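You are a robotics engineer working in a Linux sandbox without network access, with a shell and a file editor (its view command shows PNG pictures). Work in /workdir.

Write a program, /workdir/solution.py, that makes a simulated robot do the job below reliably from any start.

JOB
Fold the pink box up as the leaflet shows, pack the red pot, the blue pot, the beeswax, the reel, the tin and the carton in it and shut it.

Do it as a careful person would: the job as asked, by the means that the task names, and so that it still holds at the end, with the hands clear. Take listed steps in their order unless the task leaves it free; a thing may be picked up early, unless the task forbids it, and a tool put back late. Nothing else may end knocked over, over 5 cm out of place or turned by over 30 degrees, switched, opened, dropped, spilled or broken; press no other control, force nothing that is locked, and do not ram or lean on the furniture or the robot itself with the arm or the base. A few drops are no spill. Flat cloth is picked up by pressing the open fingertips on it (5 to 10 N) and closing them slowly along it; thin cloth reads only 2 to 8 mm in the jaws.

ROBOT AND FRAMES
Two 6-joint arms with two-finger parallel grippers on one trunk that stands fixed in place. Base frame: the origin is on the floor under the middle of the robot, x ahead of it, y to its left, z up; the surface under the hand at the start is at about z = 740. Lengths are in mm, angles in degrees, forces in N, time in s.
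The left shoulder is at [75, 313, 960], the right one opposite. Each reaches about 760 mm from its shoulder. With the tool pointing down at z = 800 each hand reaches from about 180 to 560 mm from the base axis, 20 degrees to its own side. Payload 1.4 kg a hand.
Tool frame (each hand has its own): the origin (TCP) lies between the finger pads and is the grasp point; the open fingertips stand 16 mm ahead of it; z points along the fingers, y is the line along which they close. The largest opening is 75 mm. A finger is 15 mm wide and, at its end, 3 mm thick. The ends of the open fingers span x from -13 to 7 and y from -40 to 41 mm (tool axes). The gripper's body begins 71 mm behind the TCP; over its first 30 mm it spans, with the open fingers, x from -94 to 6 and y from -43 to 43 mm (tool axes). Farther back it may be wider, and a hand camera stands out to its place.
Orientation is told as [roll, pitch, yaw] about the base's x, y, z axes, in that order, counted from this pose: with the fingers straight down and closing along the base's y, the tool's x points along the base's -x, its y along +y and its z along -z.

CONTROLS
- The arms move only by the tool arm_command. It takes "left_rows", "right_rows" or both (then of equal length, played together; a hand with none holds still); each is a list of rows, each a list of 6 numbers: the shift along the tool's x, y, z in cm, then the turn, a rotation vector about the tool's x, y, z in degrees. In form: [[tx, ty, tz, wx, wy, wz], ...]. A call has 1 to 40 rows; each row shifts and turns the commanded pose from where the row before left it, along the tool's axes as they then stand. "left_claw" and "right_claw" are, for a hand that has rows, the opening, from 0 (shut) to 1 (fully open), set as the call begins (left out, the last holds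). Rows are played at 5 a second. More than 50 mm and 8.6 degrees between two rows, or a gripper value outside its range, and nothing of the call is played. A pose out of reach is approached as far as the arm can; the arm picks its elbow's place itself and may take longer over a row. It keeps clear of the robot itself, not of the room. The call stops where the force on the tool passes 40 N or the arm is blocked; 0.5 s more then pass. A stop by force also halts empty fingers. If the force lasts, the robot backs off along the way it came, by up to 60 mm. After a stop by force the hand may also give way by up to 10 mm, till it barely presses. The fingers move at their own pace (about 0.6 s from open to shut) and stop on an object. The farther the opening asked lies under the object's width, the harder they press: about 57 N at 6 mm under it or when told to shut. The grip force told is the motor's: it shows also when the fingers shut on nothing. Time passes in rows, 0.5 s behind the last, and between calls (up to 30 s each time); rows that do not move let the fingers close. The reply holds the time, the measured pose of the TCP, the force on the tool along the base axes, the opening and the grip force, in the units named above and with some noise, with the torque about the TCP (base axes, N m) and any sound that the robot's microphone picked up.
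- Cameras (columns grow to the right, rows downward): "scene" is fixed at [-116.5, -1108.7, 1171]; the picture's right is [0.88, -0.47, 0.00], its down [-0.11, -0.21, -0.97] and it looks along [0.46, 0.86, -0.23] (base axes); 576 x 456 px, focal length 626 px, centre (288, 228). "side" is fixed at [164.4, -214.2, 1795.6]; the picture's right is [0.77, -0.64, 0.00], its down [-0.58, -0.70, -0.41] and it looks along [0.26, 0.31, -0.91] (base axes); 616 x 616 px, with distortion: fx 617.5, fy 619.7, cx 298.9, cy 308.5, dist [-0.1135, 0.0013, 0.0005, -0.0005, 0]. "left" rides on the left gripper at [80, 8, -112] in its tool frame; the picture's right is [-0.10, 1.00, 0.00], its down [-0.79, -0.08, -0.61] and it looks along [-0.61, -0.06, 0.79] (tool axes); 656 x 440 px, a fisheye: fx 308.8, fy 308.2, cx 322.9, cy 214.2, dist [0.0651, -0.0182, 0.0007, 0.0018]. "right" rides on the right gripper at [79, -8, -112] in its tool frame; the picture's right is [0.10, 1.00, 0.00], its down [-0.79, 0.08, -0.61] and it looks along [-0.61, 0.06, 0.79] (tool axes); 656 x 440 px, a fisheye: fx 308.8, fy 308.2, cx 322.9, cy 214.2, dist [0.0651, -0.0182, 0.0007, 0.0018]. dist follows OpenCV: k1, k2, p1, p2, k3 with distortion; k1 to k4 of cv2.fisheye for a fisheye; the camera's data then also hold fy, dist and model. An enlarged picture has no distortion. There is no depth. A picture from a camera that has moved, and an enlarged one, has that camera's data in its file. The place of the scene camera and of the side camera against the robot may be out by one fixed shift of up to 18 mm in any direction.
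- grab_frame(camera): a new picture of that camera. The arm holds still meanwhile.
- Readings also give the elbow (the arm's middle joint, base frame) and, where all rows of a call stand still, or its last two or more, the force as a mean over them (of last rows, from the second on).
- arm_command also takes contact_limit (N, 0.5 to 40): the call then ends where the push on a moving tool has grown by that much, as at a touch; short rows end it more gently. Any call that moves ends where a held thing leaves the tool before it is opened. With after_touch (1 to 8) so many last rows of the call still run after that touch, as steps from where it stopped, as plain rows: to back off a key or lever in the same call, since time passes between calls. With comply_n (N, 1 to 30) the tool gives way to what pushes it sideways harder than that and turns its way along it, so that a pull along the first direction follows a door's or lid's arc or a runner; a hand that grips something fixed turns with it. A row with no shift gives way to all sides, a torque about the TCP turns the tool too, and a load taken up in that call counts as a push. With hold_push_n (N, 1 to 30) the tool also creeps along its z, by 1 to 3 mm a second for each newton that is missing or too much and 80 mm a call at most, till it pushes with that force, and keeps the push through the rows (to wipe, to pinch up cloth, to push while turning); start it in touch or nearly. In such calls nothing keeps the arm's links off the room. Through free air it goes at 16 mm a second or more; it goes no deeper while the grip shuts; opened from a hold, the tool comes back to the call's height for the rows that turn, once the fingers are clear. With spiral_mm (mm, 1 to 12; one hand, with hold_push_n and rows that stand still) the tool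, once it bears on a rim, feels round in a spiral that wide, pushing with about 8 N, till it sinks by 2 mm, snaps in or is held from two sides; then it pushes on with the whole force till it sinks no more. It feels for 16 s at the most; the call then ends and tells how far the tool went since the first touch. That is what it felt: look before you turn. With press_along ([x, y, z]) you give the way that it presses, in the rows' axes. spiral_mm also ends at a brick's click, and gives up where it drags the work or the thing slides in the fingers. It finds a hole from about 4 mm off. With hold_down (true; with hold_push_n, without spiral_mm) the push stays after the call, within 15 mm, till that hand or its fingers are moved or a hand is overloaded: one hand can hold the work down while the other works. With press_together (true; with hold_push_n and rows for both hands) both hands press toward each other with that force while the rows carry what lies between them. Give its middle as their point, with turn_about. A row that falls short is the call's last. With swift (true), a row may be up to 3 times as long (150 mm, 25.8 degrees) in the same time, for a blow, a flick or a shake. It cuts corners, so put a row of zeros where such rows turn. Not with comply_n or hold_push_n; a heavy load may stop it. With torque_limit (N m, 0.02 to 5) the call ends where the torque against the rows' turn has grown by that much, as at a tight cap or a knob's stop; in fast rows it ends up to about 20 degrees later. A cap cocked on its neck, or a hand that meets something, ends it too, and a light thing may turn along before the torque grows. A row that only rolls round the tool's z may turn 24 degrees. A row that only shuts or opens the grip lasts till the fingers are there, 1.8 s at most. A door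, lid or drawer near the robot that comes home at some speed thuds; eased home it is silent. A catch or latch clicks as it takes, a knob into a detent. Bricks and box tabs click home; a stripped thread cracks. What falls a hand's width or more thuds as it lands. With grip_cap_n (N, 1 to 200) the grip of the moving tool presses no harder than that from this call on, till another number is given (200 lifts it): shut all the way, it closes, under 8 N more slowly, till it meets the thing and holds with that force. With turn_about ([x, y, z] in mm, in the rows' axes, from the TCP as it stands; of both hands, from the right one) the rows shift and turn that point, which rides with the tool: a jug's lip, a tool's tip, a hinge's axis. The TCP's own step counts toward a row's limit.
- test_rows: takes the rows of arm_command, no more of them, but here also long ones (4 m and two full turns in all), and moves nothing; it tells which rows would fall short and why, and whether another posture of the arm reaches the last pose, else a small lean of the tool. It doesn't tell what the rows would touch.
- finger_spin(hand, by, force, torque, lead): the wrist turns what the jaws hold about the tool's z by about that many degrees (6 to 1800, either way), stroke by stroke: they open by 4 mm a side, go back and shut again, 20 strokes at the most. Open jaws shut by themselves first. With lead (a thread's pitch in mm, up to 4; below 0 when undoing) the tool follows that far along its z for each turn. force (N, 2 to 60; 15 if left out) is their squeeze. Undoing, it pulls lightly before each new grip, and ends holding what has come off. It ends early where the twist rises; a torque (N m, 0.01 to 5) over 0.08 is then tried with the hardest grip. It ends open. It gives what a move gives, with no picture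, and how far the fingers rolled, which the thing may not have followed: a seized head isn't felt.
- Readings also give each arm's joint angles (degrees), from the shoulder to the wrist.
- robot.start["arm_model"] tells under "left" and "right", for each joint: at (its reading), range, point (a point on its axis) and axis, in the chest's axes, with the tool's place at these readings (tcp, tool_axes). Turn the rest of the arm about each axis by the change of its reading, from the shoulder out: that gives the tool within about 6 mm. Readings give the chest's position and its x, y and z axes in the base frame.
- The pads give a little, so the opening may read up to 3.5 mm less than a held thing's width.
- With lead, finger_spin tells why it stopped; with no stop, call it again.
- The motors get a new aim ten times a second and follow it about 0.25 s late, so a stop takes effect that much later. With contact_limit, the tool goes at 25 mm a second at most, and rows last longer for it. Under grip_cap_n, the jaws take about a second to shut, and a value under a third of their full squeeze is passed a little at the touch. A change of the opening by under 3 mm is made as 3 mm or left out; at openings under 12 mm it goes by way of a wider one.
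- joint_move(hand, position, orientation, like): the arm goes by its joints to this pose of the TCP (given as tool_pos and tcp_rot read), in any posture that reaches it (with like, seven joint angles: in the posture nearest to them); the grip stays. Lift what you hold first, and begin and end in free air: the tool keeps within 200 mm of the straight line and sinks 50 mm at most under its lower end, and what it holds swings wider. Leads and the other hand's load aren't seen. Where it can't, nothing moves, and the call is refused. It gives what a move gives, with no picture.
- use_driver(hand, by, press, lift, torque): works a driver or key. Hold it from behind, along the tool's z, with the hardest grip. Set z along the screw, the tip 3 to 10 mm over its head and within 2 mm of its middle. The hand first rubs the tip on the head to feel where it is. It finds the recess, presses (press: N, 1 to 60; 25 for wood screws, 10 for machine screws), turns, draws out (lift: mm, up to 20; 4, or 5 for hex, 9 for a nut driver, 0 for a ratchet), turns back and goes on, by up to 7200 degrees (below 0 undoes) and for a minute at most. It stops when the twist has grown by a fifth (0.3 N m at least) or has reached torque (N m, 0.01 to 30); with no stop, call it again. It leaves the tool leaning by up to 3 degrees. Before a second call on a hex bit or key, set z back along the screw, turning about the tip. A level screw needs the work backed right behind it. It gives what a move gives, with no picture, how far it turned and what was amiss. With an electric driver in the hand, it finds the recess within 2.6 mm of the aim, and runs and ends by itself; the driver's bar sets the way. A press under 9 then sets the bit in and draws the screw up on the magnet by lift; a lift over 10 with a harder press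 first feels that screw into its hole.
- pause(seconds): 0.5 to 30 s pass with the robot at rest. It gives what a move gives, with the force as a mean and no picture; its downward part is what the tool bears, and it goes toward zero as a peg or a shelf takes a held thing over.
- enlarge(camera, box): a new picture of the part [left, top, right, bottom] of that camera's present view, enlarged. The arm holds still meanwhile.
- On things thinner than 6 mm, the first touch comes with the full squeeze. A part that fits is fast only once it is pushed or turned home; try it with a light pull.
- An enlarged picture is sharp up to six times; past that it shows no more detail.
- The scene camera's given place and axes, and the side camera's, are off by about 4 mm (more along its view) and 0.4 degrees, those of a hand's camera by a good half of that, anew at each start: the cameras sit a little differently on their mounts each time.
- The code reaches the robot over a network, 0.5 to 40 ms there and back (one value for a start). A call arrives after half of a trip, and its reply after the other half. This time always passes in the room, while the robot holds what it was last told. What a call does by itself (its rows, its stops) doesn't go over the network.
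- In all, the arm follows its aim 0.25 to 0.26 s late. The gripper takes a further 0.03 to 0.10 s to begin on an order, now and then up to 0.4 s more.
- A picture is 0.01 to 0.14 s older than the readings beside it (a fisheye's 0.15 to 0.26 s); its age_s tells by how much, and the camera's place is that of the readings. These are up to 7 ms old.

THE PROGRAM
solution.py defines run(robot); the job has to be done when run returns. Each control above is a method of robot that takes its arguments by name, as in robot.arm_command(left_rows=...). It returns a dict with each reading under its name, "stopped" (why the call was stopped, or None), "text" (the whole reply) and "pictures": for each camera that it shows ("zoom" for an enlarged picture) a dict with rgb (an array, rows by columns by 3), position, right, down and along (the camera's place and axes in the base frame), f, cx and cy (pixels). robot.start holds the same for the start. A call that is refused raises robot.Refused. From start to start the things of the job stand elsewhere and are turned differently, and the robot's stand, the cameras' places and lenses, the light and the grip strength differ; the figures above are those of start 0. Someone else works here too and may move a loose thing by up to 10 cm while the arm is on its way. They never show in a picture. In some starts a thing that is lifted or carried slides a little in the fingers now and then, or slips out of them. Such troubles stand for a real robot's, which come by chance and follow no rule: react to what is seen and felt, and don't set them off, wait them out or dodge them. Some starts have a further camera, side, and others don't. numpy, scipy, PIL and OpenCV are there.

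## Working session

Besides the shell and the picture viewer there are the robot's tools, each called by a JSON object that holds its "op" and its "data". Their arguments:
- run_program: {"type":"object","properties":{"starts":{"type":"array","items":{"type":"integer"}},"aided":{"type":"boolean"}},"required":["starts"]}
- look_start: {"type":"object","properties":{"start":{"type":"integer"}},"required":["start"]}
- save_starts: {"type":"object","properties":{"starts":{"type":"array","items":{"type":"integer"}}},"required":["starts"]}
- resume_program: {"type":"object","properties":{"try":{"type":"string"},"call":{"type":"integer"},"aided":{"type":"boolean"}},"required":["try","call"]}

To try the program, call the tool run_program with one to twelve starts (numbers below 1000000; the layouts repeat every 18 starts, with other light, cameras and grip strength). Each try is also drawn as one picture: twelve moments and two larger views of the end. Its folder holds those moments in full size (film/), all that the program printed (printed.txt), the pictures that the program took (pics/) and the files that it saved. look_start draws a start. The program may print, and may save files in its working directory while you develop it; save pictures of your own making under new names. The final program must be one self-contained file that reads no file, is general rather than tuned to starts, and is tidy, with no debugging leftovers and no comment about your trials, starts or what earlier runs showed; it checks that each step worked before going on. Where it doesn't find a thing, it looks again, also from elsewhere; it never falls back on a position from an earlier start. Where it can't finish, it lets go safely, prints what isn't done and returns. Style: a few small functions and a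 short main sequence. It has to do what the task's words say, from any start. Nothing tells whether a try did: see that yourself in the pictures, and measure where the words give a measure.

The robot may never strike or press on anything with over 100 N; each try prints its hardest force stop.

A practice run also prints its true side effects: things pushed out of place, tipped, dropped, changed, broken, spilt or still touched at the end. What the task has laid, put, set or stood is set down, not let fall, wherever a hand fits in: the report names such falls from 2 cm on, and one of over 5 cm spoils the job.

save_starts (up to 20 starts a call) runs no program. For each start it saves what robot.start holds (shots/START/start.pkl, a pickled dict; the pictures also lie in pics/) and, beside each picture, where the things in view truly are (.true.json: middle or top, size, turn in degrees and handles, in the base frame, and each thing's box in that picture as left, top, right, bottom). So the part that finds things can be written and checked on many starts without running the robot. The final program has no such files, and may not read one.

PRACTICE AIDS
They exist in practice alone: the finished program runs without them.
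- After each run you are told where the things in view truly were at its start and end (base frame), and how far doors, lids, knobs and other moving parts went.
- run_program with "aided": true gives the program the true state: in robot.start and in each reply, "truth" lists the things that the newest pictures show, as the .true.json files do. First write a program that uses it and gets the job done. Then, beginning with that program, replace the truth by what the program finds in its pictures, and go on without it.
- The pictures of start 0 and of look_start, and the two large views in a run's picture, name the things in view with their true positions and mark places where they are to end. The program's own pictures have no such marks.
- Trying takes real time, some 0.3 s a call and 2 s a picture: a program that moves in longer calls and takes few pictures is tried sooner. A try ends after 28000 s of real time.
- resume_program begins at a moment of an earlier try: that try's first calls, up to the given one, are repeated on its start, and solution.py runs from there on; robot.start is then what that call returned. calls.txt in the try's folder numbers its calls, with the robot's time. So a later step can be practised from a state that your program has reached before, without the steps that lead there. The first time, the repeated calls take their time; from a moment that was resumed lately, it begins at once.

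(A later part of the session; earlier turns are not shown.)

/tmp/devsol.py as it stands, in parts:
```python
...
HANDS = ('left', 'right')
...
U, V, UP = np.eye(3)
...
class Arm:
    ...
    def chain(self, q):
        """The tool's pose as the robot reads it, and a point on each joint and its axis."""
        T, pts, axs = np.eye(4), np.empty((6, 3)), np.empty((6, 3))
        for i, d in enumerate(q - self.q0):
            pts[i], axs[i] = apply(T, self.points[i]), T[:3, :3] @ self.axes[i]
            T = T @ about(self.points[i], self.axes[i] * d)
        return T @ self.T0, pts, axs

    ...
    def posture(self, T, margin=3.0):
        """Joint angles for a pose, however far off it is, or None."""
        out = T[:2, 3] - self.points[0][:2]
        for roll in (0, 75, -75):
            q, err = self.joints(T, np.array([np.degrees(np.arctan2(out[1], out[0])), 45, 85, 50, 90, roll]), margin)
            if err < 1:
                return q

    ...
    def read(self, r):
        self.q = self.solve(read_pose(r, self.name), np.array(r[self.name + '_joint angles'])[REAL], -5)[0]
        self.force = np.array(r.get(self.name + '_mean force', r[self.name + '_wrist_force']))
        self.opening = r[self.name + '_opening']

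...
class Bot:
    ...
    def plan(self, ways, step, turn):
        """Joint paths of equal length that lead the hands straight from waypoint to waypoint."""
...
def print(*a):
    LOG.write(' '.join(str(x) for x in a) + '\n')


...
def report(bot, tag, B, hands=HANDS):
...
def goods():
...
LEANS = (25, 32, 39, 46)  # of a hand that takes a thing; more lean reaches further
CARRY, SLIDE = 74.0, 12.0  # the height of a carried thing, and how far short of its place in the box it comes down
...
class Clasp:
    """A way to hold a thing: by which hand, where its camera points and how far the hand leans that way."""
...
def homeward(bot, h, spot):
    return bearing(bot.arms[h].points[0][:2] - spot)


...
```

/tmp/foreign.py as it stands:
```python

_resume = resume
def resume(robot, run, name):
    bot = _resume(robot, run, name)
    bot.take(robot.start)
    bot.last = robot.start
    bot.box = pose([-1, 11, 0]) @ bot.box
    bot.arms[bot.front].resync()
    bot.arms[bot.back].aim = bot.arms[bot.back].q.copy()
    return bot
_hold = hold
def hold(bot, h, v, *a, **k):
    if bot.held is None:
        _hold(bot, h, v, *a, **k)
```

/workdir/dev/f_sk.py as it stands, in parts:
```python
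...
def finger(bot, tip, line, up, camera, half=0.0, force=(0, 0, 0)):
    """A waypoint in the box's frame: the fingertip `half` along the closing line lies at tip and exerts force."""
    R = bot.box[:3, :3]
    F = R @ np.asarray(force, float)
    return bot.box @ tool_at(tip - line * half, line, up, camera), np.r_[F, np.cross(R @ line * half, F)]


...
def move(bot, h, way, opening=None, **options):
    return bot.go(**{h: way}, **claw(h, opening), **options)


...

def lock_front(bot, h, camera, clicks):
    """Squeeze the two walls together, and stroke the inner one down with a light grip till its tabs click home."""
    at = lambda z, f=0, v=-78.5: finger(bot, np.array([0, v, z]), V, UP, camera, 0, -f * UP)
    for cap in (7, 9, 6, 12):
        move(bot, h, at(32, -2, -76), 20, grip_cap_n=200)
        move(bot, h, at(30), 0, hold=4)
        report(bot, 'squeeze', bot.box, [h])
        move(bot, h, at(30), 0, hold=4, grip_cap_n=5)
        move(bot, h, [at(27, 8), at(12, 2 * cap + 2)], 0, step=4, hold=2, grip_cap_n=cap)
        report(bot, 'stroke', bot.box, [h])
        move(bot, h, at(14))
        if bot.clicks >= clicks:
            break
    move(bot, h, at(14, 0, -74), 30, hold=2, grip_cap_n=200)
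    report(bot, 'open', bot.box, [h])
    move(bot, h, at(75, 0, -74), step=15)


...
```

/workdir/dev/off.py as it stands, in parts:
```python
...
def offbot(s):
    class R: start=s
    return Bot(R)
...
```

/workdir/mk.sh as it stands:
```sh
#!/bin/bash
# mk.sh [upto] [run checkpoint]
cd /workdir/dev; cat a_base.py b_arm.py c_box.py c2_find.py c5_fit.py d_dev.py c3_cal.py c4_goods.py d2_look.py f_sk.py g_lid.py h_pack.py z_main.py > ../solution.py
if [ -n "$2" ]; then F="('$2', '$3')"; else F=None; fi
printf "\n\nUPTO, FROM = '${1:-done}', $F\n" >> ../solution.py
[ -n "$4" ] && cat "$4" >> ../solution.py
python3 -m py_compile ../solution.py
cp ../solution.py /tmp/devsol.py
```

```bash
cd /workdir; cat runs/110_start110/log.txt | cut -c1-200
```

```text
start 627.4 [386.4, -115.9, 787.6] 8.7 41.1 None
cap 4 630.6 [386.5, -114.6, 787.9] 16.2 2.7 None
cap 6 634.2 [386.8, -115.4, 787.8] 12.9 7.2 None
cap 7.5 637.9 [386.8, -115.5, 788.2] 12.3 7.5 None
cap 9 641.7 [386.9, -115.7, 788.5] 12.3 9.5 None
cap 12 645.5 [386.6, -115.9, 788.5] 12.3 9.3 None
claw 9.2 648.1 [387.0, -114.9, 789.1] 12.0 21.1 None
claw 8.9 650.8 [387.0, -115.0, 789.8] 11.7 21.7 None
claw 8.6 653.6 [386.9, -115.2, 790.0] 11.4 24.3 None
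claw 8.3 656.2 [387.3, -115.4, 790.4] 10.8 23.4 None
claw 8.0 658.9 [386.8, -115.1, 791.0] 11.1 26.0 None
cap 4 666.7 [387.1, -115.3, 791.1] 14.7 3.5 None
cap 6 669.9 [387.5, -115.8, 791.2] 12.3 5.6 None
cap 7.5 673.7 [387.5, -115.9, 791.4] 12.3 7.4 None
cap 9 677.5 [387.6, -115.7, 791.2] 12.3 8.4 None
cap 12 681.2 [387.9, -115.5, 791.3] 12.3 8.1 None
claw 9.2 683.6 [388.1, -115.2, 791.3] 11.4 22.2 None
claw 8.9 686.2 [388.2, -115.2, 791.5] 11.4 22.4 None
claw 8.6 688.9 [388.0, -115.4, 791.7] 11.1 19.0 None
claw 8.3 691.3 [388.4, -115.5, 791.9] 10.8 21.9 None
claw 8.0 693.5 [388.3, -115.2, 792.4] 10.5 24.7 None
  shut 696.1 [387.9, -115.9, 792.5] 8.4 56.4 None
  cap 3 697.5 [387.9, -115.8, 792.5] 9.3 7.1 None
  cap 3 moving 699.2 [387.9, -115.8, 792.5] 9.3 6.7 None
  shut 701.8 [388.4, -115.4, 793.0] 9.0 53.8 None
  cap 5 703.1 [388.3, -115.8, 793.0] 9.3 8.4 None
  cap 5 moving 704.8 [388.3, -115.9, 793.1] 9.3 8.9 None
  shut 707.4 [388.4, -115.8, 793.1] 8.4 55.4 None
  cap 6 708.8 [388.6, -116.1, 792.8] 9.0 9.6 None
  cap 6 moving 710.5 [388.6, -116.0, 792.8] 9.0 9.7 None
  shut 713.1 [388.9, -115.9, 792.8] 8.4 55.9 None
  cap 7 714.4 [388.9, -115.8, 792.8] 9.0 9.2 None
  cap 7 moving 716.1 [388.9, -115.9, 792.8] 9.0 10.0 None
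  shut 718.7 [389.3, -115.9, 793.2] 8.4 56.2 None
  cap 8 720.0 [389.3, -116.3, 793.2] 9.0 9.5 None
  cap 8 moving 721.8 [389.1, -115.9, 793.3] 9.0 9.5 None
  shut 724.4 [389.3, -115.9, 793.4] 8.4 56.3 None
  cap 9 725.7 [389.2, -115.8, 793.4] 9.0 11.7 None
  cap 9 moving 727.4 [389.3, -115.9, 793.4] 9.0 12.2 None
  shut 730.0 [389.3, -116.1, 793.5] 8.4 56.2 None
  cap 12 731.4 [389.4, -116.2, 793.5] 8.7 14.4 None
  cap 12 moving 733.1 [389.4, -116.2, 793.4] 8.7 14.3 None
```

```bash
cd /workdir; cat > /tmp/probe2.py <<'EOF'

def run(robot):
    def show(tag, r):
        print(tag, r['time_s'], r['right_opening'], r['right_grip_force'], r['stopped'])
        return r
    r = show('start', robot.start)
    Z = [[0] * 6]
    for n in (1, 2, 3, 4, 5, 6, 8, 12):
        show('open', robot.arm_command(right_rows=Z * 2, right_claw=19 / 75, grip_cap_n=200))
        show(f'  shut {n}', robot.arm_command(right_rows=Z * n, right_claw=0))
        show(f'  cap', robot.arm_command(right_rows=Z * 3, right_claw=0, grip_cap_n=4))
    for big in (40, 34, 30):
        show('open', robot.arm_command(right_rows=Z * 2, right_claw=19 / 75, grip_cap_n=200))
        show(f'  shut cap {big}', robot.arm_command(right_rows=Z * 10, right_claw=0, grip_cap_n=big))
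        show(f'  cap', robot.arm_command(right_rows=Z * 3, right_claw=0, grip_cap_n=4))
    for kw in (dict(right_claw=0.04), dict(right_claw=0.1), dict(right_claw=0, grip_cap_n=1), dict(right_claw=0, grip_cap_n=20)):
        show('open', robot.arm_command(right_rows=Z * 2, right_claw=19 / 75, grip_cap_n=200))
        show(f'  shut', robot.arm_command(right_rows=Z * 12, right_claw=0))
        show(f'  {kw}', robot.arm_command(right_rows=Z * 3, **{'grip_cap_n': 4, **kw}))
        show(f'  cap', robot.arm_command(right_rows=Z * 3, right_claw=0, grip_cap_n=4))
EOF
./mk.sh tray 099_start110 raised /tmp/probe2.py
```

```text
(no output)
```

{"op": "resume_program", "data": {"try": "098_start110", "call": 327, "aided": false}}

```text
start 110: the program ran to its end; ended at 700 s after 49 calls; force stops 0; side effects: kit box is still touched; kit box front is still touched; kit box inner is still touched; picture: runs/111_start110/film.png
truly, at the start (base frame, mm): pink box middle [446.0, -51.0, 741.0], turned -13.0 degrees; red pot middle [702.0, 137.0, 751.0], turned 158.0 degrees; pink box inside top [446.0, -49.0, 743.0], turned -13.0 degrees; blue pot middle [625.0, -87.0, 751.0], turned 131.0 degrees; beeswax middle [581.0, -231.0, 749.0], turned 137.0 degrees; reel middle [727.0, -65.0, 750.0], turned 64.0 degrees; tin middle [650.0, -266.0, 749.0], turned -176.0 degrees; carton middle [575.0, -318.0, 750.0], turned 4.0 degrees; pink box left back ear middle [372.0, 74.0, 741.0], turned to 0.0 degrees (shut 90.0, open 0.0); pink box left side middle [348.0, -28.0, 741.0], turned to -0.0 degrees (shut 90.0, open 0.0); pink box inner wall middle [409.0, -207.0, 741.0], turned to 0.0 degrees (shut 90.0, open 0.0); pink box left front ear middle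 [323.0, -133.0, 741.0], turned to -0.0 degrees (shut 90.0, open 0.0); pink box wall top middle [416.0, -181.0, 741.0], turned to -0.0 degrees (shut 90.0, open 0.0); pink box left lid wing middle [405.0, 174.0, 741.0], turned to 0.0 degrees (shut 90.0, open 0.0); pink box front wall middle [422.0, -154.0, 741.0], turned to -0.0 degrees (shut 90.0, open 0.0); pink box back wall middle [470.0, 52.0, 741.0], turned to -0.0 degrees (shut 90.0, open 0.0)
truly, at the end (base frame, mm): pink box middle [386.0, -38.0, 741.0], turned 2.0 degrees; red pot middle [702.0, 137.0, 751.0], turned 158.0 degrees; pink box inside top [386.0, -36.0, 743.0], turned 2.0 degrees; blue pot middle [625.0, -87.0, 751.0], turned 131.0 degrees; beeswax middle [581.0, -231.0, 749.0], turned 137.0 degrees; reel middle [727.0, -65.0, 750.0], turned 64.0 degrees; tin middle [650.0, -266.0, 749.0], turned -176.0 degrees; carton middle [575.0, -318.0, 750.0], turned 4.0 degrees; pink box wall top middle [389.0, -116.0, 791.0], turned to 73.5 degrees (shut 90.0, open 0.0); pink box inner wall middle [389.0, -113.0, 768.0], turned to 106.2 degrees (shut 90.0, open 0.0); pink box front wall middle [389.0, -120.0, 766.0], turned to 89.8 degrees (shut 90.0, open 0.0); pink box left back ear middle [332.0, 37.0, 766.0], turned to 91.4 degrees (shut 90.0, open 0.0); pink box left front ear middle [341.0, -118.0, 766.0], turned to 89.6 degrees (shut 90.0, open 0.0); pink box back wall middle [381.0, 68.0, 742.0], turned to 0.3 degrees (shut 90.0, open 0.0); pink box left side middle [309.0, -41.0, 766.0], turned to 88.5 degrees (shut 90.0, open 0.0); pink box right back ear middle [433.0, 41.0, 766.0], turned to 91.4 degrees (shut 90.0, open 0.0)
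truly, parts that move: pink box left back ear turns from 90 (shut) to 0 (open) degrees: 0 at the start, 0 to 91.5 on the way, 91.4 at the end; pink box left side turns from 90 (shut) to 0 (open) degrees: -0 at the start, -0 to 90.1 on the way, 88.5 at the end; pink box inner wall turns from 90 (shut) to 0 (open) degrees: 0 at the start, 0 to 111.6 on the way, 106.2 at the end; pink box left front ear turns from 90 (shut) to 0 (open) degrees: -0 at the start, -0 to 89.7 on the way, 89.6 at the end; pink box wall top turns from 90 (shut) to 0 (open) degrees: -0 at the start, -0 to 87.6 on the way, 73.5 at the end; pink box left lid wing turns from 90 (shut) to 0 (open) degrees: 0 at the start, 0 to 0 on the way, 0 at the end; pink box front wall turns from 90 (shut) to 0 (open) degrees: -0 at the start, -0 to 90.1 on the way, 89.8 at the end; pink box back wall turns from 90 (shut) to 0 (open) degrees: -0 at the start, -0 to 0.3 on the way, 0.3 at the end
```

```bash
cd /workdir; cat runs/111_start110/log.txt | cut -c1-200
```

```text
start 627.4 8.7 41.1 None
open 628.3 18.9 0.8 None
  shut 1 629.2 8.4 56.1 None
  cap 630.3 9.3 7.1 None
open 631.5 19.2 0.1 None
  shut 2 632.6 8.4 56.4 None
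  cap 633.7 9.3 6.7 None
open 634.8 19.5 0.7 None
  shut 3 636.1 8.7 56.0 None
  cap 637.2 9.3 6.9 None
open 638.3 19.5 0.0 None
  shut 4 639.8 8.7 55.7 None
  cap 641.0 9.3 6.6 None
open 642.1 19.2 0.0 None
  shut 5 643.8 8.4 56.2 None
  cap 644.9 9.3 6.7 None
open 646.0 19.2 0.9 None
  shut 6 647.9 8.4 55.7 None
  cap 649.0 9.3 6.1 None
open 650.1 19.2 0.1 None
  shut 8 652.5 8.4 55.9 None
  cap 653.6 9.3 6.7 None
open 654.7 19.2 0.3 None
  shut 12 657.8 8.7 55.6 None
  cap 658.9 9.3 6.6 None
open 660.0 19.2 0.0 None
  shut cap 40 662.9 8.7 38.3 None
  cap 664.0 8.7 38.4 None
open 665.1 18.9 1.1 None
  shut cap 34 668.1 8.7 36.9 None
  cap 669.2 8.7 36.4 None
open 670.1 18.9 1.3 None
  shut cap 30 673.0 8.7 38.3 None
  cap 674.1 8.7 37.5 None
open 675.2 18.9 0.6 None
  shut 678.3 8.4 55.7 None
  {'right_claw': 0.04} 679.5 9.3 7.1 None
  cap 680.6 9.3 7.2 None
open 681.7 19.5 0.5 None
  shut 684.8 8.4 56.0 None
  {'right_claw': 0.1} 685.9 9.3 7.4 None
  cap 687.0 9.3 6.7 None
open 688.1 19.2 0.1 None
  shut 691.2 8.4 56.0 None
  {'right_claw': 0, 'grip_cap_n': 1} 692.4 9.3 5.9 None
  cap 693.5 9.3 5.6 None
open 694.4 19.5 0.2 None
  shut 697.3 8.7 56.0 None
  {'right_claw': 0, 'grip_cap_n': 20} 698.4 9.0 24.1 None
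  cap 699.5 9.3 8.0 None
```

```bash
cd /workdir; python3 - <<'EOF'
p='dev/f_sk.py'; s=open(p).read()
old=s[s.index("def lock_front("):s.index("        move(bot, h, [at(27, 8)")]
new='''def lock_front(bot, h, camera, clicks):
    """Squeeze the two walls together, and stroke the inner one down with a light grip till its tabs click home."""
    at = lambda z, f=0, v=-78.5: finger(bot, np.array([0, v, z]), V, UP, camera, 0, -f * UP)
    for cap in (7, 9, 6, 12):
        for _ in range(3):
            move(bot, h, [at(32, -2, -76), at(30, 0, -77.5)], 19, grip_cap_n=200)
            move(bot, h, at(30, 0, -77.5), 0, hold=3)
            report(bot, 'squeeze', bot.box, [h])
            move(bot, h, at(30, 0, -77.5), 0, hold=3, grip_cap_n=cap - 3)
            report(bot, 'eased', bot.box, [h])
            if bot.reply[h + '_grip_force'] < 20:
                break
'''
s=s.replace(old,new); open(p,'w').write(s)
EOF
./mk.sh tray 099_start110 raised /tmp/foreign.py
```

```text
(no output)
```

{"op": "resume_program", "data": {"try": "098_start110", "call": 314, "aided": true}}

```text
start 110: the program ran to its end; ended at 671 s after 34 calls; force stops 0; side effects: none; picture: runs/112_start110/film.png
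truly, at the start (base frame, mm): pink box middle [446.0, -51.0, 741.0], turned -13.0 degrees; red pot middle [702.0, 137.0, 751.0], turned 158.0 degrees; pink box inside top [446.0, -49.0, 743.0], turned -13.0 degrees; blue pot middle [625.0, -87.0, 751.0], turned 131.0 degrees; beeswax middle [581.0, -231.0, 749.0], turned 137.0 degrees; reel middle [727.0, -65.0, 750.0], turned 64.0 degrees; tin middle [650.0, -266.0, 749.0], turned -176.0 degrees; carton middle [575.0, -318.0, 750.0], turned 4.0 degrees; pink box left back ear middle [372.0, 74.0, 741.0], turned to 0.0 degrees (shut 90.0, open 0.0); pink box left side middle [348.0, -28.0, 741.0], turned to -0.0 degrees (shut 90.0, open 0.0); pink box inner wall middle [409.0, -207.0, 741.0], turned to 0.0 degrees (shut 90.0, open 0.0); pink box left front ear middle [323.0, -133.0, 741.0], turned to -0.0 degrees (shut 90.0, open 0.0); pink box wall top middle [416.0, -181.0, 741.0], turned to -0.0 degrees (shut 90.0, open 0.0); pink box left lid wing middle [405.0, 174.0, 741.0], turned to 0.0 degrees (shut 90.0, open 0.0); pink box front wall middle [422.0, -154.0, 741.0], turned to -0.0 degrees (shut 90.0, open 0.0); pink box back wall middle [470.0, 52.0, 741.0], turned to -0.0 degrees (shut 90.0, open 0.0)
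truly, at the end (base frame, mm): pink box middle [385.0, -38.0, 741.0], turned 2.0 degrees; red pot middle [702.0, 137.0, 751.0], turned 158.0 degrees; pink box inside top [385.0, -36.0, 743.0], turned 2.0 degrees; blue pot middle [625.0, -87.0, 751.0], turned 131.0 degrees; beeswax middle [581.0, -231.0, 749.0], turned 137.0 degrees; reel middle [727.0, -65.0, 750.0], turned 64.0 degrees; tin middle [650.0, -266.0, 749.0], turned -176.0 degrees; carton middle [575.0, -318.0, 750.0], turned 4.0 degrees; pink box lid flap middle [372.0, 264.0, 742.0], turned to 0.2 degrees (shut 90.0, open 0.0); pink box left lid wing middle [286.0, 168.0, 742.0], turned to 0.2 degrees (shut 90.0, open 0.0); pink box lid middle [376.0, 168.0, 742.0], turned to -0.2 degrees (shut 90.0, open 0.0); purple t-shirt middle [497.0, 569.0, 765.0], its own corners (two of the hem, then the upper outer ends) [[430.0, 567.0, 742.0], [496.0, 544.0, 767.0], [474.0, 649.0, 741.0], [476.0, 491.0, 741.0]], the middle of its top edge [567.0, 641.0, 741.0], 20% lying open; pink box left front ear middle [341.0, -118.0, 766.0], turned to 89.6 degrees (shut 90.0, open 0.0); pink box wall top middle [389.0, -116.0, 790.0], turned to 90.5 degrees (shut 90.0, open 0.0); pink box front wall middle [389.0, -119.0, 766.0], turned to 89.4 degrees (shut 90.0, open 0.0); pink box right lid wing middle [467.0, 175.0, 742.0], turned to 0.3 degrees (shut 90.0, open 0.0)
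truly, parts that move: pink box left back ear turns from 90 (shut) to 0 (open) degrees: 0 at the start, 0 to 91.6 on the way, 91.5 at the end; pink box left side turns from 90 (shut) to 0 (open) degrees: -0 at the start, -0 to 90.1 on the way, 90 at the end; pink box inner wall turns from 90 (shut) to 0 (open) degrees: 0 at the start, 0 to 110.8 on the way, 88.7 at the end; pink box left front ear turns from 90 (shut) to 0 (open) degrees: -0 at the start, -0 to 93.4 on the way, 89.6 at the end; pink box wall top turns from 90 (shut) to 0 (open) degrees: -0 at the start, -0 to 97.2 on the way, 90.5 at the end; pink box left lid wing turns from 90 (shut) to 0 (open) degrees: 0 at the start, 0 to 0.2 on the way, 0.2 at the end; pink box front wall turns from 90 (shut) to 0 (open) degrees: -0 at the start, -0 to 90.6 on the way, 89.4 at the end; pink box back wall turns from 90 (shut) to 0 (open) degrees: -0 at the start, -0 to 0.3 on the way, 0.2 at the end
```

```bash
cd /workdir; sed -n '/roll 150/,$p' runs/112_start110/log.txt | cut -c1-200 | head -70
```

```text
roll 150 w=27 r (-2,-72,15) d(-2,-2,-5) e(-1,2,-2) F(3,0,-4) o27.0 g2 | [385, -38, 741, 2] inner=55.2
   stop: stopped in row 3 (right hand): the held thing left the tool; the comma []
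low r (-2,-73,15) d(-2,-1,-1) e(-2,3,-1) F(3,2,-0) o21.3 g2 | [385, -38, 741, 2] inner=81.4 top=81.3
   stop: stopped in row 5 (right hand): the held thing left the tool; the comma []
squeeze r (-2,-79,25) d(-2,-1,-5) e(-1,8,-2) F(-0,-0,5) o8.4 g56 | [385, -38, 741, 2] front=90.0 inner=110.8 top=69.3
eased r (-2,-79,25) d(-2,-1,-5) e(-1,8,-1) F(-1,-0,4) o9.3 g6 | [385, -38, 741, 2] 
stroke r (-2,-80,1) d(-2,-2,-11) e(-1,2,-1) F(-0,-0,-15) o9.3 g7 | [385, -38, 741, 2] inner=95.7 top=84.8 heard: click, click
open r (-2,-75,9) d(-2,-1,-5) e(-1,8,-4) F(2,1,-0) o30.3 g0 | [385, -38, 741, 2] 
seated r (-4,-77,47) d(-4,-2,-1) e(-4,6,-0) F(1,-1,-27) o60.3 g0 | [385, -38, 741, 2] inner=88.8 top=90.4
   look 2 t=659 wrong=0.024 (389,-35,2) (385,-38,741,2,0) front=88.4/89 roll=183.7/179
CHECKPOINT tray 325 t=671
```

```bash
cd /workdir; python3 - <<'EOF'
p='dev/f_sk.py'; s=open(p).read()
old=s[s.index("    for cap in (7, 9, 6, 12):"):s.index("        move(bot, h, [at(27, 8)")]
new='''    high = at(30, -1, -77.5)
    for cap in (7, 9, 6, 12):
        for _ in range(3):
            move(bot, h, high, 19, grip_cap_n=200)
            move(bot, h, high, 0, hold=3)
            report(bot, 'squeeze', bot.box, [h])
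            move(bot, h, high, 0, hold=3, grip_cap_n=cap - 3)
            report(bot, 'eased', bot.box, [h])
            if bot.reply[h + '_grip_force'] < 20:
                break
'''
s=s.replace(old,new); open(p,'w').write(s)
EOF
./mk.sh; cat dev/off.py; tail -22 runs/098_start105/calls.txt | tr '\n' ';'; cat dev/g_lid.py
```

```text
import pickle, json, sys, glob, builtins, os
os.chdir('/tmp')
exec(open('/tmp/devsol.py').read())
print = builtins.print
def start(n): return pickle.load(open(f'/workdir/shots/{n}/start.pkl','rb'))
def things(n):
    out={}
    for f in glob.glob(f'/workdir/shots/{n}/pics/*.true.json'):
        d=json.load(open(f))
        for t in (d if isinstance(d,list) else d.get('things',d)): out.setdefault(t['name'],t)
    return out
def kept(run,tag=''):
    return [dict(pickle.load(open(f,'rb')),file=f) for f in sorted(glob.glob(f'/workdir/runs/{run}/k[0-9]*{tag}.pkl'))]
def offbot(s):
    class R: start=s
    return Bot(R)
def hand_points(w=0):
    P=[]
    for s in (1,-1):
        for x,t,z in ((5.5,1.7,16),(-5.5,1.7,16),(6,5,0),(-15,5,0),(6,6.5,-10),(-26,6.5,-10),(6,15,-34),(-48,15,-34),(6,24,-52),(-94,10,-55)):
            P.append((x,s*(w/2+t),z))
        P+=[(x,s*43,z) for x in (8,-94,-45) for z in (-71,-88)]
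    P+=[(-44+29*np.cos(a),29*np.sin(a),z) for a in np.arange(8)*np.pi/4 for z in (-110,-150,-195)]
    P+=[(88+a,b,-118+c) for a in (-16,16) for b in (-22,22) for c in (-16,16)]
    return np.array(P,float)
def body(arm,q,w=0):
    """points with radii"""
    T,p,x=arm.chain(q)
    H=apply(T,hand_points(w))
    S=[(p[2]+t*(p[3]-p[2]),32) for t in np.linspace(0,1,7)]+[(p[4],35),(p[3],38)]
    return np.vstack([np.c_[H,np.zeros(len(H))],[[*a,r] for a,r in S]])
def plate_gap(S):
    d=np.c_[S[:,0]-170, np.abs(S[:,1])-425, np.maximum(S[:,2]-885,0*S[:,2]-1e3)]
    out=np.linalg.norm(np.maximum(d,0),axis=1)+np.minimum(d.max(1),0)
    return (out-S[:,3]).min()
382 757.2 s arm_command;383 759.0 s arm_command;384 762.5 s arm_command;385 763.6 s pause;386 763.6 s grab_frame;387 768.4 s arm_command;388 771.8 s arm_command;389 772.8 s pause;390 772.8 s grab_frame;391 774.0 s arm_command;392 775.9 s arm_command;393 778.4 s arm_command;394 780.0 s arm_command;395 785.7 s arm_command;396 788.6 s arm_command;397 789.8 s arm_command;398 791.2 s arm_command;399 793.5 s arm_command;400 798.7 s arm_command;401 800.0 s arm_command;402 801.2 s arm_command;403 801.9 s arm_command;

# The back wall and the lid

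def grip_front(bot):
    """Hold the box by its front wall."""
    h = bot.front
    at = lambda z, f=0: finger(bot, np.array([0, -78.5, z]), V, UP, near(bot), 0, -f * UP)
    reach(bot, h, at(100), 28)
    move(bot, h, [at(60), at(27)], step=15)
    move(bot, h, at(27), 0, hold=3)
    move(bot, h, at(27, 6))
    bot.held = h, at(27, 6)[1]
    report(bot, 'gripped', bot.box, [h])


def free_front(bot):
    h = bot.front
    at = lambda z: finger(bot, np.array([0, -78.5, z]), V, UP, near(bot))
    bot.held = None
    move(bot, h, at(27), 28, hold=2)
    move(bot, h, [at(62), finger(bot, np.array([0, -140, 70]), V, turned(UP, -V, 20), near(bot))], step=20)


def steer(bot, goals, more, tries=3):
    """Go to waypoints against loads that are only roughly known; `more` gathers the push that makes up the lag."""
    for _ in range(tries):
        bot.go(step=8, **{h: (T, push + more[h]) for h, (T, push) in goals.items()})
        late = [bot.arms[h] for h, (T, _) in goals.items() if gap(bot.arms[h].now, T)[0] > 1.8]
        for arm in late:
            push = more[arm.name] + 0.7 * np.linalg.solve(arm.give(arm.aim), arm.aim - arm.q)
            more[arm.name] = push * min(1, 30 / gap(arm.command(arm.aim, 0, push), arm.chain(arm.aim)[0])[0])
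        if not late:
            break
    report(bot, f'  steer {_}', bot.box, list(goals))


def on_lid(back, lid, s, off=0.0):
    """The point s along the lid and off its outside, at these angles of the back wall and the lid."""
    return apply(panel_poses({'back': back, 'lid': lid})['lid'], [0, 129.5 + s, -off])


def behind_lid(bot, tip, slope, f=0.0):
    """A waypoint for the shut fingers that push the lid up from below, the lid standing at slope."""
    side = turned(V, near(bot), np.clip(95 - slope, 0, 20))
    return finger(bot, tip, side, turned(UP, side, np.clip(150 - slope, 0, 62)), near(bot), 0, f * turned(UP, -V, slope))


def lid_path(bot, slope=0):
    """Waypoints that push the lid up from the slope it has."""
    steps = ((24, 14, 140), (36, 21, 130), (48, 27, 125), (60, 32, 115), (70, 36, 100), (82, 34, 75))
    return [behind_lid(bot, on_lid(b, l, s), b + l, b / 40) for b, l, s in steps if b + l > slope]


def push_lid(bot):
    """Push the lid up from behind, and the back wall with it. To get under a low lid, the tray is tipped forward."""
    h, back, lid, grip = bot.back, bot.angles['back'], bot.angles['lid'], bot.arms[bot.front].goal
    low, longer = on_lid(back, lid, 153)[2] < 60, 30 * (bot.angles['flap'] < 30)
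    tipped = [about(apply(bot.box, -83 * V), a * bot.box[:3, 0]) @ grip for a in (0, 8, 16, 24)]
    if low:
        move(bot, bot.front, tipped, hold=1)
        report(bot, 'tipped', bot.box)
        back, lid = 20, 0
    reach(bot, h, behind_lid(bot, np.array([0, 335 + longer, 110]), 0), 0)
    move(bot, h, [behind_lid(bot, on_lid(back, lid, s, 18), back + lid) for s in (195 + longer, 125)], step=12)
    if low:
        report(bot, 'under', bot.box)
        move(bot, bot.front, tipped[::-1] + [(grip, bot.held[1])])
        report(bot, 'set down', bot.box)
    move(bot, h, lid_path(bot, back + lid), step=12, hold=1)
    report(bot, 'upright', bot.box)


def raise_back(bot):
    """While one hand holds the front wall, the other folds the back wall up, till it keeps the lid off the table."""
    for _ in range(4):
        park(bot, bot.back)
        look(bot, bot.front, 0, ['back lid'], near(bot), 230)
        look(bot, bot.front, -20, [])
        if bot.angles['back'] > 25:
            bot.hands = [bot.front]
            return
        grip_front(bot)
        push_lid(bot)
        down = [T for T, _ in lid_path(bot)[-2:0:-1]]
        move(bot, bot.back, down + [behind_lid(bot, np.array([0, 320, 110]), 40)], step=15)
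        park(bot, bot.back)
        free_front(bot)
    raise Failed('the back wall does not stand')


def lay_on_lid(bot):
    """Press the lid down and hold it, so that the table backs it; the tray tips up meanwhile."""
    back, lid = bot.angles['back'], bot.angles['lid']
    arc = [on_lid(back, lid, 12, -70)] + [on_lid(back * t, lid * t, 12, -off) for t, off in ((1, 12), (1, 3), (0.7, 3), (0.45, 3))]
    hold(bot, bot.front, 142, arc=arc)
    bot.angles.update(back=0.0, lid=0.0)


def set_upright(bot):
    """Lift the lid by its flap till the box stands on its tray again."""
    def at(back, lift=0):
        T = panel_poses({'back': back, 'lid': back / 12, 'flap': bot.angles['flap']})['flap']
        return finger(bot, apply(T, [0, 300 + lift, CARD / 2]), T[:3, 2], turned(T[:3, 1], near(bot), 14), near(bot))[0]

    h = bot.back
    reach(bot, h, at(0, 50), 26)
    move(bot, h, at(0), step=15)
    move(bot, h, at(0), 0, hold=3)
    report(bot, 'flap held', bot.box, [h])
    let_go(bot, bot.front)
    report(bot, 'let go', bot.box, [h])
    move(bot, h, [at(back) for back in range(4, 37, 4)], step=15, hold=1)
    report(bot, 'lifted', bot.box, [h])
    move(bot, h, at(36), 26, hold=2)
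    move(bot, h, at(36, 55), step=20)
    report(bot, 'freed', bot.box, [h])
    bot.angles.update(back=36.0, lid=3.0)


def fold_lid_edges(bot):
    """Fold the lid's wings and its flap."""
    h = bot.back
    check = lambda: look(bot, h, 265, ['wing+', 'wing-'])
    lay_on_lid(bot)
    check()
    for s in -near(bot)[0] * np.array([1, -1]):
        c = Crease(named('wing', s), h, (72.2 * s, 235), s * U, 40, V, 44, (0, 12) if s == near(bot)[0] else (5, 0))
        crease(bot, c, check, 88, 163, 12, 18)
    c = Crease('flap', h, (14 * near(bot)[0], 283), V, 39.6, near(bot), 38)
    crease(bot, c, lambda: look(bot, h, 300, ['flap'], near(bot)), 48, 112, 0)
    checkpoint(bot, 'flap')
    set_upright(bot)
    raise_back(bot)


def astride(bot, slope, back, press=2.5, stop=0.0, off=0.0):
    """A waypoint with one finger on the lid and the other behind the back wall."""
    heel = apply(panel_poses({'back': back})['back'], [0, 81.5 + 39, 0])
    toe = min((on_lid(back, slope - back, s) for s in range(55, 90)), key=lambda p: abs(np.linalg.norm(p - heel) - 76))
    line = unit(toe - heel)
    up = np.cross(line, U)
    return finger(bot, heel + off * up, line, up, near(bot), -37.5, press * turned(UP, -V, slope) - stop * V)


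def ahead(bot, v, z, force=(0, 0, 0), lean=42):
    """A waypoint for the shut fingers that lean in from the front."""
    return finger(bot, np.array([0, v, z]), V, turned(UP, -V, lean), near(bot), 0, force)


def lag(bot, h, way):
    """How far the hand stands behind this waypoint, along the box."""
    return (apply(bot.arms[h].now, TIP * UP) - apply(way[0], TIP * UP)) @ bot.box[:3, 1]


def clamp(bot, steps):
    """Clamp the box between the two hands; gives the back hand's shift against the model."""
    front = lambda f: ahead(bot, -85.2, 30, f * V)
    move(bot, bot.front, [ahead(bot, -140, 35), front(0.7)], 0, step=15)
    for slope, back, f, off in steps:
        way = astride(bot, slope, back, 2.4, f, off)
        bot.go(step=8, hold=1, **{bot.back: way, bot.front: front(f + 0.7)}, **claw(bot.back, 75))
        report(bot, 'clamp', bot.box)
    bot.box = bot.box @ pose(lag(bot, bot.front, front(0)) * V)
    return pose(lag(bot, bot.back, astride(bot, slope, back)) * bot.box[:3, 1])


def tuck_flap(bot, shift, deeper):
    """Lead the flap down behind the front wall while the other hand lowers the lid; False if the lid sticks."""
    h, guide, box, more = bot.back, bot.front, bot.box, dict.fromkeys(HANDS, NO_PUSH)

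    def backing(slope, press=2.6, stop=0.0):
        T, push = astride(bot, slope, 90, press, stop)
        return shift @ box @ inv(bot.box) @ T, push

    steer(bot, {h: backing(154), guide: ahead(bot, -91, 30)}, more)
    move(bot, guide, [ahead(bot, -135, 35), ahead(bot, -125, 97, lean=-3)], step=15)
    easy = bot.arms[h].force[2]
    for slope, v, z, lean, f in ((154, -106, 97, -3, 0), (155, -94, 94, -3, 1), (155, -85, 91, 0, 2), (155, -77, 87, 10, 3), (156, -70, 81, 22, 3.5),
                                 (159, -69, 74, 32, 3.5), (163, -69, 66, 40, 3), (167, -71, 58, 42, 3), (170, -73, 55, 42, 2.5), (173, -82, 60, 42, 0)):
        tip = ahead(bot, v + deeper * (v > -75), z + 1.5 * deeper, f * V, lean)
        steer(bot, {h: backing(slope, 2.6 + 0.3 * f * (slope < 158), 0.9 * f), guide: tip}, more)
        bot.box = box @ pose(lag(bot, h, backing(slope)) * V)
        stuck = bot.arms[h].now[2, 3] > backing(slope)[0][2, 3] + 7 or bot.arms[h].force[2] > easy + 6
        if stuck:
            move(bot, h, backing(152), step=8)
            break
    move(bot, guide, [ahead(bot, -130, 85), ahead(bot, -150, 115)], step=15)
    report(bot, 'left', bot.box)
    return not stuck


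def flap_juts(bot):
    """How far the flap shows beyond the line of the front wall's foot, which is taken from the wall's bare end."""
    h = bot.front
    reach(bot, h, finger(bot, np.array([0, -112, 110]), V, turned(UP, near(bot), 8), near(bot)), 75, hold=2)
    pic = bot.picture(h)
    keep(bot, 'flap', h, pic)
    X, rgb = overhead(pic, pose(TABLE * UP) @ inv(bot.box) @ bot.arms[h].eye(), (0, -85), 95, 0.5)
    u, card = X[:, 0, 0] * near(bot)[0], cv2.morphologyEx(np.uint8(pink(rgb)), cv2.MORPH_OPEN, np.ones((3, 3)))[:, 90:]
    edge, end = card.argmax(1) * 0.5, u[card[:, :130].any(1)].max()
    middle = np.abs(u - end + 80) < 35
    line = np.polyval(np.polyfit(u[middle], edge[middle], 1), u)
    print('   juts', keep.n, np.median((edge - line)[np.abs(u - end + 9) < 5]))
    return np.median((edge - line)[np.abs(u - end + 9) < 5])


def shut_lid(bot):
    """Bring the lid over, tuck its flap in, press it home and see that it stays."""
    h = bot.back
    grip_front(bot)
    push_lid(bot)
    free_front(bot)
    steps = ((135, 70, 0, 10), (135, 70, 0, 0), (142, 82, 1.5, 0), (148, 90, 3, 0), (154, 90, 3, 0))
    for deeper in (0, 2, 4, -1, 3):
        if tuck_flap(bot, clamp(bot, steps), deeper) and flap_juts(bot) < 3.5:
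            break
        move(bot, h, astride(bot, 154, 86), step=8)
        steps = steps[-1:]
    else:
        raise Failed('the flap does not go in')
    for press, stop in ((7, 1), (11, 2)):
        move(bot, h, astride(bot, 181, 89, press, stop), hold=1)
        report(bot, f'push {press}', bot.box, [h])
    move(bot, h, [pose(bot.box[:3, :3] @ d) @ bot.arms[h].now for d in (3 * V + 4 * UP, 40 * V + 50 * UP, 150 * V + 90 * UP)], step=15)
    report(bot, 'off', bot.box, [h])
    park(bot, h)
    bot.angles.update(back=88, lid=93, flap=87)
    look(bot, bot.front, 0, ['lid'], near(bot), 230)
    if bot.angles['lid'] < 72:
        raise Failed('the lid does not stay shut')
```

```bash
cd /workdir; cat > /tmp/t1.py <<'EOF'
exec(open('/workdir/dev/off.py').read())
def load(run,name):
    n, start, arms, state, things = pickle.load(open(f'/workdir/runs/{run}/ck_{name}.pkl', 'rb'))
    bot = offbot(start); bot.__dict__.update(state); bot.goods=goods()
    for g,t in zip(bot.goods,things): g.spot,g.yaw=t['spot'],t['yaw']
    for h in HANDS: bot.arms[h].__dict__.update(arms[h])
    return bot
bot=load('099_start105','tray'); arm=bot.arms['left']; g=bot.goods[3]
print(arm.lo,arm.hi)
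spot=np.array([540.,-156])
for lean in LEANS:
  for d in (0,30,-30,60,-60):
    tw=homeward(bot,'left',spot)+d
    c=Clasp(g,'left',tw,lean)
    P=[c.at(spot,l,b,tw) for l,b in ((0,0),(CARRY,0),(CARRY,35))]
    Q=[arm.posture(T,3.5) for T in P]
    if all(q is not None for q in Q):
        arm.aim=Q[0]
        try: bot.plan({'left':P[1:]},20,6); ok='ok'
        except Failed as e: ok=str(e)
        print(lean,d,P[2][:3,3].round(),[q.round() for q in Q],ok)
EOF
python3 /tmp/t1.py
```

```text
[-148.  -88.    2.  -88.    2. -118.] [173. 118. 175.  88. 178. 118.]
46 0 [ 516. -133.  856.] [array([44., 72., 52.,  7., 90., -3.]), array([44., 65., 48., 17., 90., -3.]), array([44., 55., 61., 14., 90., -3.])] ok
46 30 [ 508. -148.  856.] [array([ 49.,  80.,  33.,  23., 115.,  23.]), array([ 49.,  77.,  23.,  37., 114.,  23.]), array([ 50.,  64.,  43.,  30., 115.,  24.])] ok
46 -30 [ 531. -124.  856.] [array([ 39.,  79.,  34.,  22.,  66., -29.]), array([ 39.,  75.,  26.,  34.,  66., -29.]), array([ 38.,  63.,  44.,  29.,  65., -30.])] ok
```

```bash
cd /workdir; cat >> /tmp/t1.py <<'EOF'
print('----')
for e in (0,5,8,11,14,17,20,25,30):
    T,p,a=arm.chain(np.array([0,40,e,30,90,0.]))
    print(e, np.linalg.norm(np.cross(p[3]-p[1],a[1])).round(2))
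n=bad=0
for x in np.arange(520,570,3.):
  for y in np.arange(-180,-130,5.):
    spot=np.array([x,y])
    for d in (0,30,-30):
        tw=homeward(bot,'left',spot)+d; c=Clasp(g,'left',tw,46)
        P=[c.at(spot,l,b,tw) for l,b in ((0,0),(CARRY,0),(CARRY,35))]
        Q=[arm.posture(T,3.5) for T in P]
        if all(q is not None for q in Q):
            n+=1; arm.aim=Q[0]
            try: bot.plan({'left':P[1:]},20,6)
            except Failed as e: bad+=1; print(spot,d,[q[2].round() for q in Q],e)
print(n,bad)
EOF
python3 /tmp/t1.py | sed -n '/----/,$p'
```

```text
----
0 512.51
5 514.72
8 515.57
11 516.08
14 516.22
17 516.02
20 515.46
25 513.74
30 511.05
[ 520. -180.] 30 [np.float64(28.0), np.float64(15.0), np.float64(40.0)] the left hand does not reach [ 488. -171.  856.]
[ 532. -170.] -30 [np.float64(29.0), np.float64(13.0), np.float64(41.0)] the left hand does not reach [ 523. -138.  856.]
[ 547. -155.] -30 [np.float64(28.0), np.float64(12.0), np.float64(40.0)] the left hand does not reach [ 537. -123.  856.]
[ 556. -175.] 0 [np.float64(27.0), np.float64(11.0), np.float64(45.0)] the left hand does not reach [ 532. -152.  856.]
[ 556. -145.] -30 [np.float64(29.0), np.float64(13.0), np.float64(41.0)] the left hand does not reach [ 546. -114.  856.]
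[ 559. -140.] 30 [np.float64(28.0), np.float64(11.0), np.float64(40.0)] the left hand does not reach [ 527. -133.  856.]
[ 565. -135.] -30 [np.float64(28.0), np.float64(15.0), np.float64(41.0)] the left hand does not reach [ 554. -104.  856.]
323 7
```

```bash
cd /workdir; cat dev/c3_cal.py dev/d2_look.py dev/c2_find.py; grep -n "self.lo" dev/b_arm.py; grep -n "def overhead" -A14 dev/*.py | head -30; cat mkfinal.py | head -60
```

```text
# Calibration

# Stances to look from, for the left hand (the right one mirrors it): fingertips, yaw, and lean toward +x and +y.
SURVEYS = [((420, 170, 980), 0, (22, 0)), ((340, 200, 990), 0, (0, 0)), ((440, 290, 960), 10, (30, 0)), ((400, 110, 975), -20, (20, 0))]
SIGHTS = [((300, 130, 880), -30, (0, 0)), ((290, 110, 810), -100, (0, -20)), ((420, 130, 800), 0, (20, 0)),
          ((430, 110, 860), -70, (15, -15)), ((350, 170, 810), -50, (25, 15))]
# How far joints, camera mount and the arm's seat may be from what is told.
DOUBT = [0.6, 0.8, 0.8, 2.5, 1.5, 2.5, 2, 2, 2, 0.25, 0.25, 0.25, 10, 3, 3, 0.5, 0.8, 0.1]


def stand(bot, stance, shift=0.0, **options):
    (x, y, z), yaw, (ahead, aside) = stance
    ends = {}
    for h, arm in bot.arms.items():
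        R = rotv([arm.side * aside, -ahead, 0]) @ rpy(0, 0, arm.side * yaw)
        ends[h] = pose([x, arm.side * y + shift, z] - TIP * R[:, 2], R)
    bot.swing(**ends, hold=1, **options)
    for h in HANDS:
        bot.anchor(h)


def sight(bot, pictures=None):
    """What both hand cameras tell of their poses against the flat blank."""
    shots = []
    for h, arm in bot.arms.items():
        view, C = View(bot.balanced(h, pictures[h]) if pictures else bot.picture(h)), arm.eye()
        guesses = blank_guesses(view.pic, C) + [bot.box] * (bot.box is not None)
        K, weight, good = max((fit_flat(view, inv(B) @ C) for B in guesses), key=lambda fit: fit[2])
        keep(bot, 'cal', h, view.pic, K=K, weight=weight, good=good)
        if good > 80:
            shots.append((h, arm.q, K, weight))
            B = C @ inv(K)
            bot.box = flat_pose(B[0, 3], B[1, 3], bearing(B[:, 0]))
    return shots


def calibrate(bot, sets):
    """Fit both arms and the blank's pose in each set of shots; gives the worst shot's misfit."""
    def misfit(x):
        for arm, y in zip(bot.arms.values(), x[:36].reshape(2, 18)):
            arm.offset, arm.mount = y[:6], arm.told_mount @ nudge(y[6:12])
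            arm.seat = pose(y[12:15]) @ about(arm.points[0], y[15:])
        out = [x[:36] / np.tile(DOUBT, 2)]
        for shots, y in zip(sets, x[36:].reshape(-1, 3)):
            bot.box = flat_pose(*y)
            for h, q, K, weight in shots:
                D = inv(bot.box @ K) @ bot.arms[h].eye(q)
                out.append(weight @ np.r_[D[:3, 3], vec(D[:3, :3])])
        return np.concatenate(out)

    rough = [bot.arms[h].eye(q) @ inv(K) for h, q, K, _ in (shots[-1] for shots in sets)]
    fit = least_squares(misfit, np.r_[np.zeros(36), np.ravel([[*B[:2, 3], bearing(B[:, 0])] for B in rough])], x_scale='jac', max_nfev=8)
    bot.fit = fit
    return np.linalg.norm(misfit(fit.x)[36:].reshape(-1, 6), axis=1).max()


def true_spot(bot, good):
    for t in bot.last.get('truth', []):
        if t['name'] == good.name and hasattr(bot, 'delta'):
            return apply(bot.delta, t['centre']).round(1), t['yaw'], t.get('tilt')


def told(bot, names, wrong):
    b, a = truth(bot.last)[0], dict(bot.robot.seen)
    if 'top' in a and 'inner' in a:
        a['roll'] = a['top'] + a['inner']
    print('   look', keep.n, f"t={bot.reply['time_s']:.0f} wrong={wrong:.3f}", rnd([*bot.box[:2, 3], bearing(bot.box[:, 0])]), b and rnd(b), ' '.join(f'{n}={bot.angles[n]:.1f}/{a.get(n, np.nan):.0f}' for n in names))


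def overhead(pic, C, centre, half, cell, z=TABLE):
    """A square of the level z as the camera at C shows it, seen from above, and where the picture covers it."""
    s = np.arange(-half, half + cell / 2, cell)
    X = np.dstack([*np.meshgrid(centre[0] + s, centre[1] + s, indexing='ij'), np.full((len(s), len(s)), z)])
    c = apply(inv(C), X)
    q = (project(pic, c) - 0.5).astype(np.float32)
    rgb = cv2.remap(pic['rgb'], q[..., 0], q[..., 1], cv2.INTER_LINEAR).astype(np.float32)
    return X, rgb * (c[..., 2:] > 0)


def pink(rgb):
    r, g, b = np.moveaxis(rgb, -1, 0)
    return (r + b - 2 * g > 0.25 * (rgb.mean(-1) + 8)) & (r > b + 10)


def blank_guesses(pic, C, cell=6):
    """The likeliest poses of the flat blank, one for each way round."""
    X, rgb = overhead(pic, C, (380, 0), 660, cell)
    evidence = np.where(pink(rgb), 1, -1.0 * (rgb.max(2) > 75)).astype(np.float32)
    n, found = 340 // cell, []
    for yaw in range(0, 360, 6):
        shape = np.zeros((2 * n + 1, 2 * n + 1), np.float32)
        for panel in PANELS.values():
            cv2.fillPoly(shape, [np.round((np.array(panel[3]) @ rotv([0, 0, yaw])[:2, :2].T)[:, ::-1] / cell + n).astype(np.int32)], 1)
        score = cv2.filter2D(evidence, -1, shape, borderType=cv2.BORDER_CONSTANT)
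        found.append((score.max(), yaw, X.reshape(-1, 3)[score.argmax()]))
    best = max(found, key=lambda f: f[0])
    other = max((f for f in found if cos(f[1] - best[1]) < 0), key=lambda f: f[0])
    return [flat_pose(*f[2][:2], f[1]) for f in (best, other)]
19:        self.lo, self.hi = np.array(m['range'])[REAL].T
46:            q = np.clip(q + d / max(1, np.abs(d).max() / 25), self.lo + margin, self.hi - margin)
dev/c2_find.py:3:def overhead(pic, C, centre, half, cell, z=TABLE):
dev/c2_find.py-4-    """A square of the level z as the camera at C shows it, seen from above, and where the picture covers it."""
dev/c2_find.py-5-    s = np.arange(-half, half + cell / 2, cell)
dev/c2_find.py-6-    X = np.dstack([*np.meshgrid(centre[0] + s, centre[1] + s, indexing='ij'), np.full((len(s), len(s)), z)])
dev/c2_find.py-7-    c = apply(inv(C), X)
dev/c2_find.py-8-    q = (project(pic, c) - 0.5).astype(np.float32)
dev/c2_find.py-9-    rgb = cv2.remap(pic['rgb'], q[..., 0], q[..., 1], cv2.INTER_LINEAR).astype(np.float32)
dev/c2_find.py-10-    return X, rgb * (c[..., 2:] > 0)
dev/c2_find.py-11-
dev/c2_find.py-12-
dev/c2_find.py-13-def pink(rgb):
dev/c2_find.py-14-    r, g, b = np.moveaxis(rgb, -1, 0)
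dev/c2_find.py-15-    return (r + b - 2 * g > 0.25 * (rgb.mean(-1) + 8)) & (r > b + 10)
dev/c2_find.py-16-
dev/c2_find.py-17-
"""Builds the tidy solution.py from dev/."""
import ast, io, re, sys, tokenize
WIDTH = 120
src = ''.join(open(f'/workdir/dev/{n}.py').read() for n in 'a_base b_arm c_box c2_find c5_fit c3_cal c4_goods f_sk g_lid h_pack z_main'.split())
src = src[:src.index('STEPS = [')] + open('/workdir/dev/zz_final.py').read()
src = src.replace("""        self.last = self.robot.grab_frame(camera=h)
        return self.balanced(h, self.last['pictures'][h])""", """        return self.balanced(h, self.robot.grab_frame(camera=h)['pictures'][h])""")
DEV = re.compile(r"\s*(report\(|checkpoint\(|keep\(|told\(|print\(f?'   |if lean: print|if stop or short: print|print\('calibrated'|if truth\(|bot\.fit = fit|.*  # dev$)")
lines = [l for l in src.split('\n') if not DEV.match(l)]
src = '\n'.join(lines)
before = ast.dump(ast.parse(src))


def scan(text):
    """Break candidates in one logical line: (index, stack of open brackets' indices, kind)."""
    stack, out, i, quote = [], [], 0, None
    while i < len(text):
        c = text[i]
        if quote:
            quote = None if c == quote else quote
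        elif c in '\'"':
            quote = c
        elif c == '#':
            break
        elif c in '([{':
            stack.append(i)
        elif c in ')]}':
            stack.pop()
        elif c == ' ' and stack and text[i - 1] not in ' \n' and text[i + 1] != ' ':
            rest = text[i + 1:]
            kind = (0 if re.match(r'for ', rest) else 1 if text[i - 1] == ',' and not re.search(r'(for|lambda) [\w, ()]*$', text[stack[-1]:i]) else
                    1.5 if re.match(r'(if|else|and|or) ', rest) else 2.2 if re.match(r'[-+&|] ', rest) else 2.8 if re.match(r'[*@/] ', rest) else None)
            if kind is not None:
                out.append((i, list(stack), kind))
        i += 1
    return out


def wrap(text):
    """Re-breaks a logical line, aligned with the opening brackets."""
    for _ in range(12):
        rows = text.split('\n')
        long = next((k for k, r in enumerate(rows) if len(r) > WIDTH), None)
        if long is None:
            return text
        a = sum(len(r) + 1 for r in rows[:long])
        b = a + len(rows[long])
        best = None
        for i, stack, kind in scan(text):
            if a < i < b and i - a <= WIDTH:
                col = stack[-1] - (text.rfind('\n', 0, stack[-1]) + 1) + 1
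                left = col + b - i - 1
                if col >= i - a - 4:
                    continue
                cost = 3 * len(stack) + kind + (left > WIDTH) * 3.5 + (WIDTH - (i - a)) / 60 + (b - i < 16) * 1.2
                if best is None or cost < best[0]:
                    best = cost, i, col
        if best is None:
            return text
        text = text[:best[1]] + '\n' + ' ' * best[2] + text[best[1] + 1:]
```

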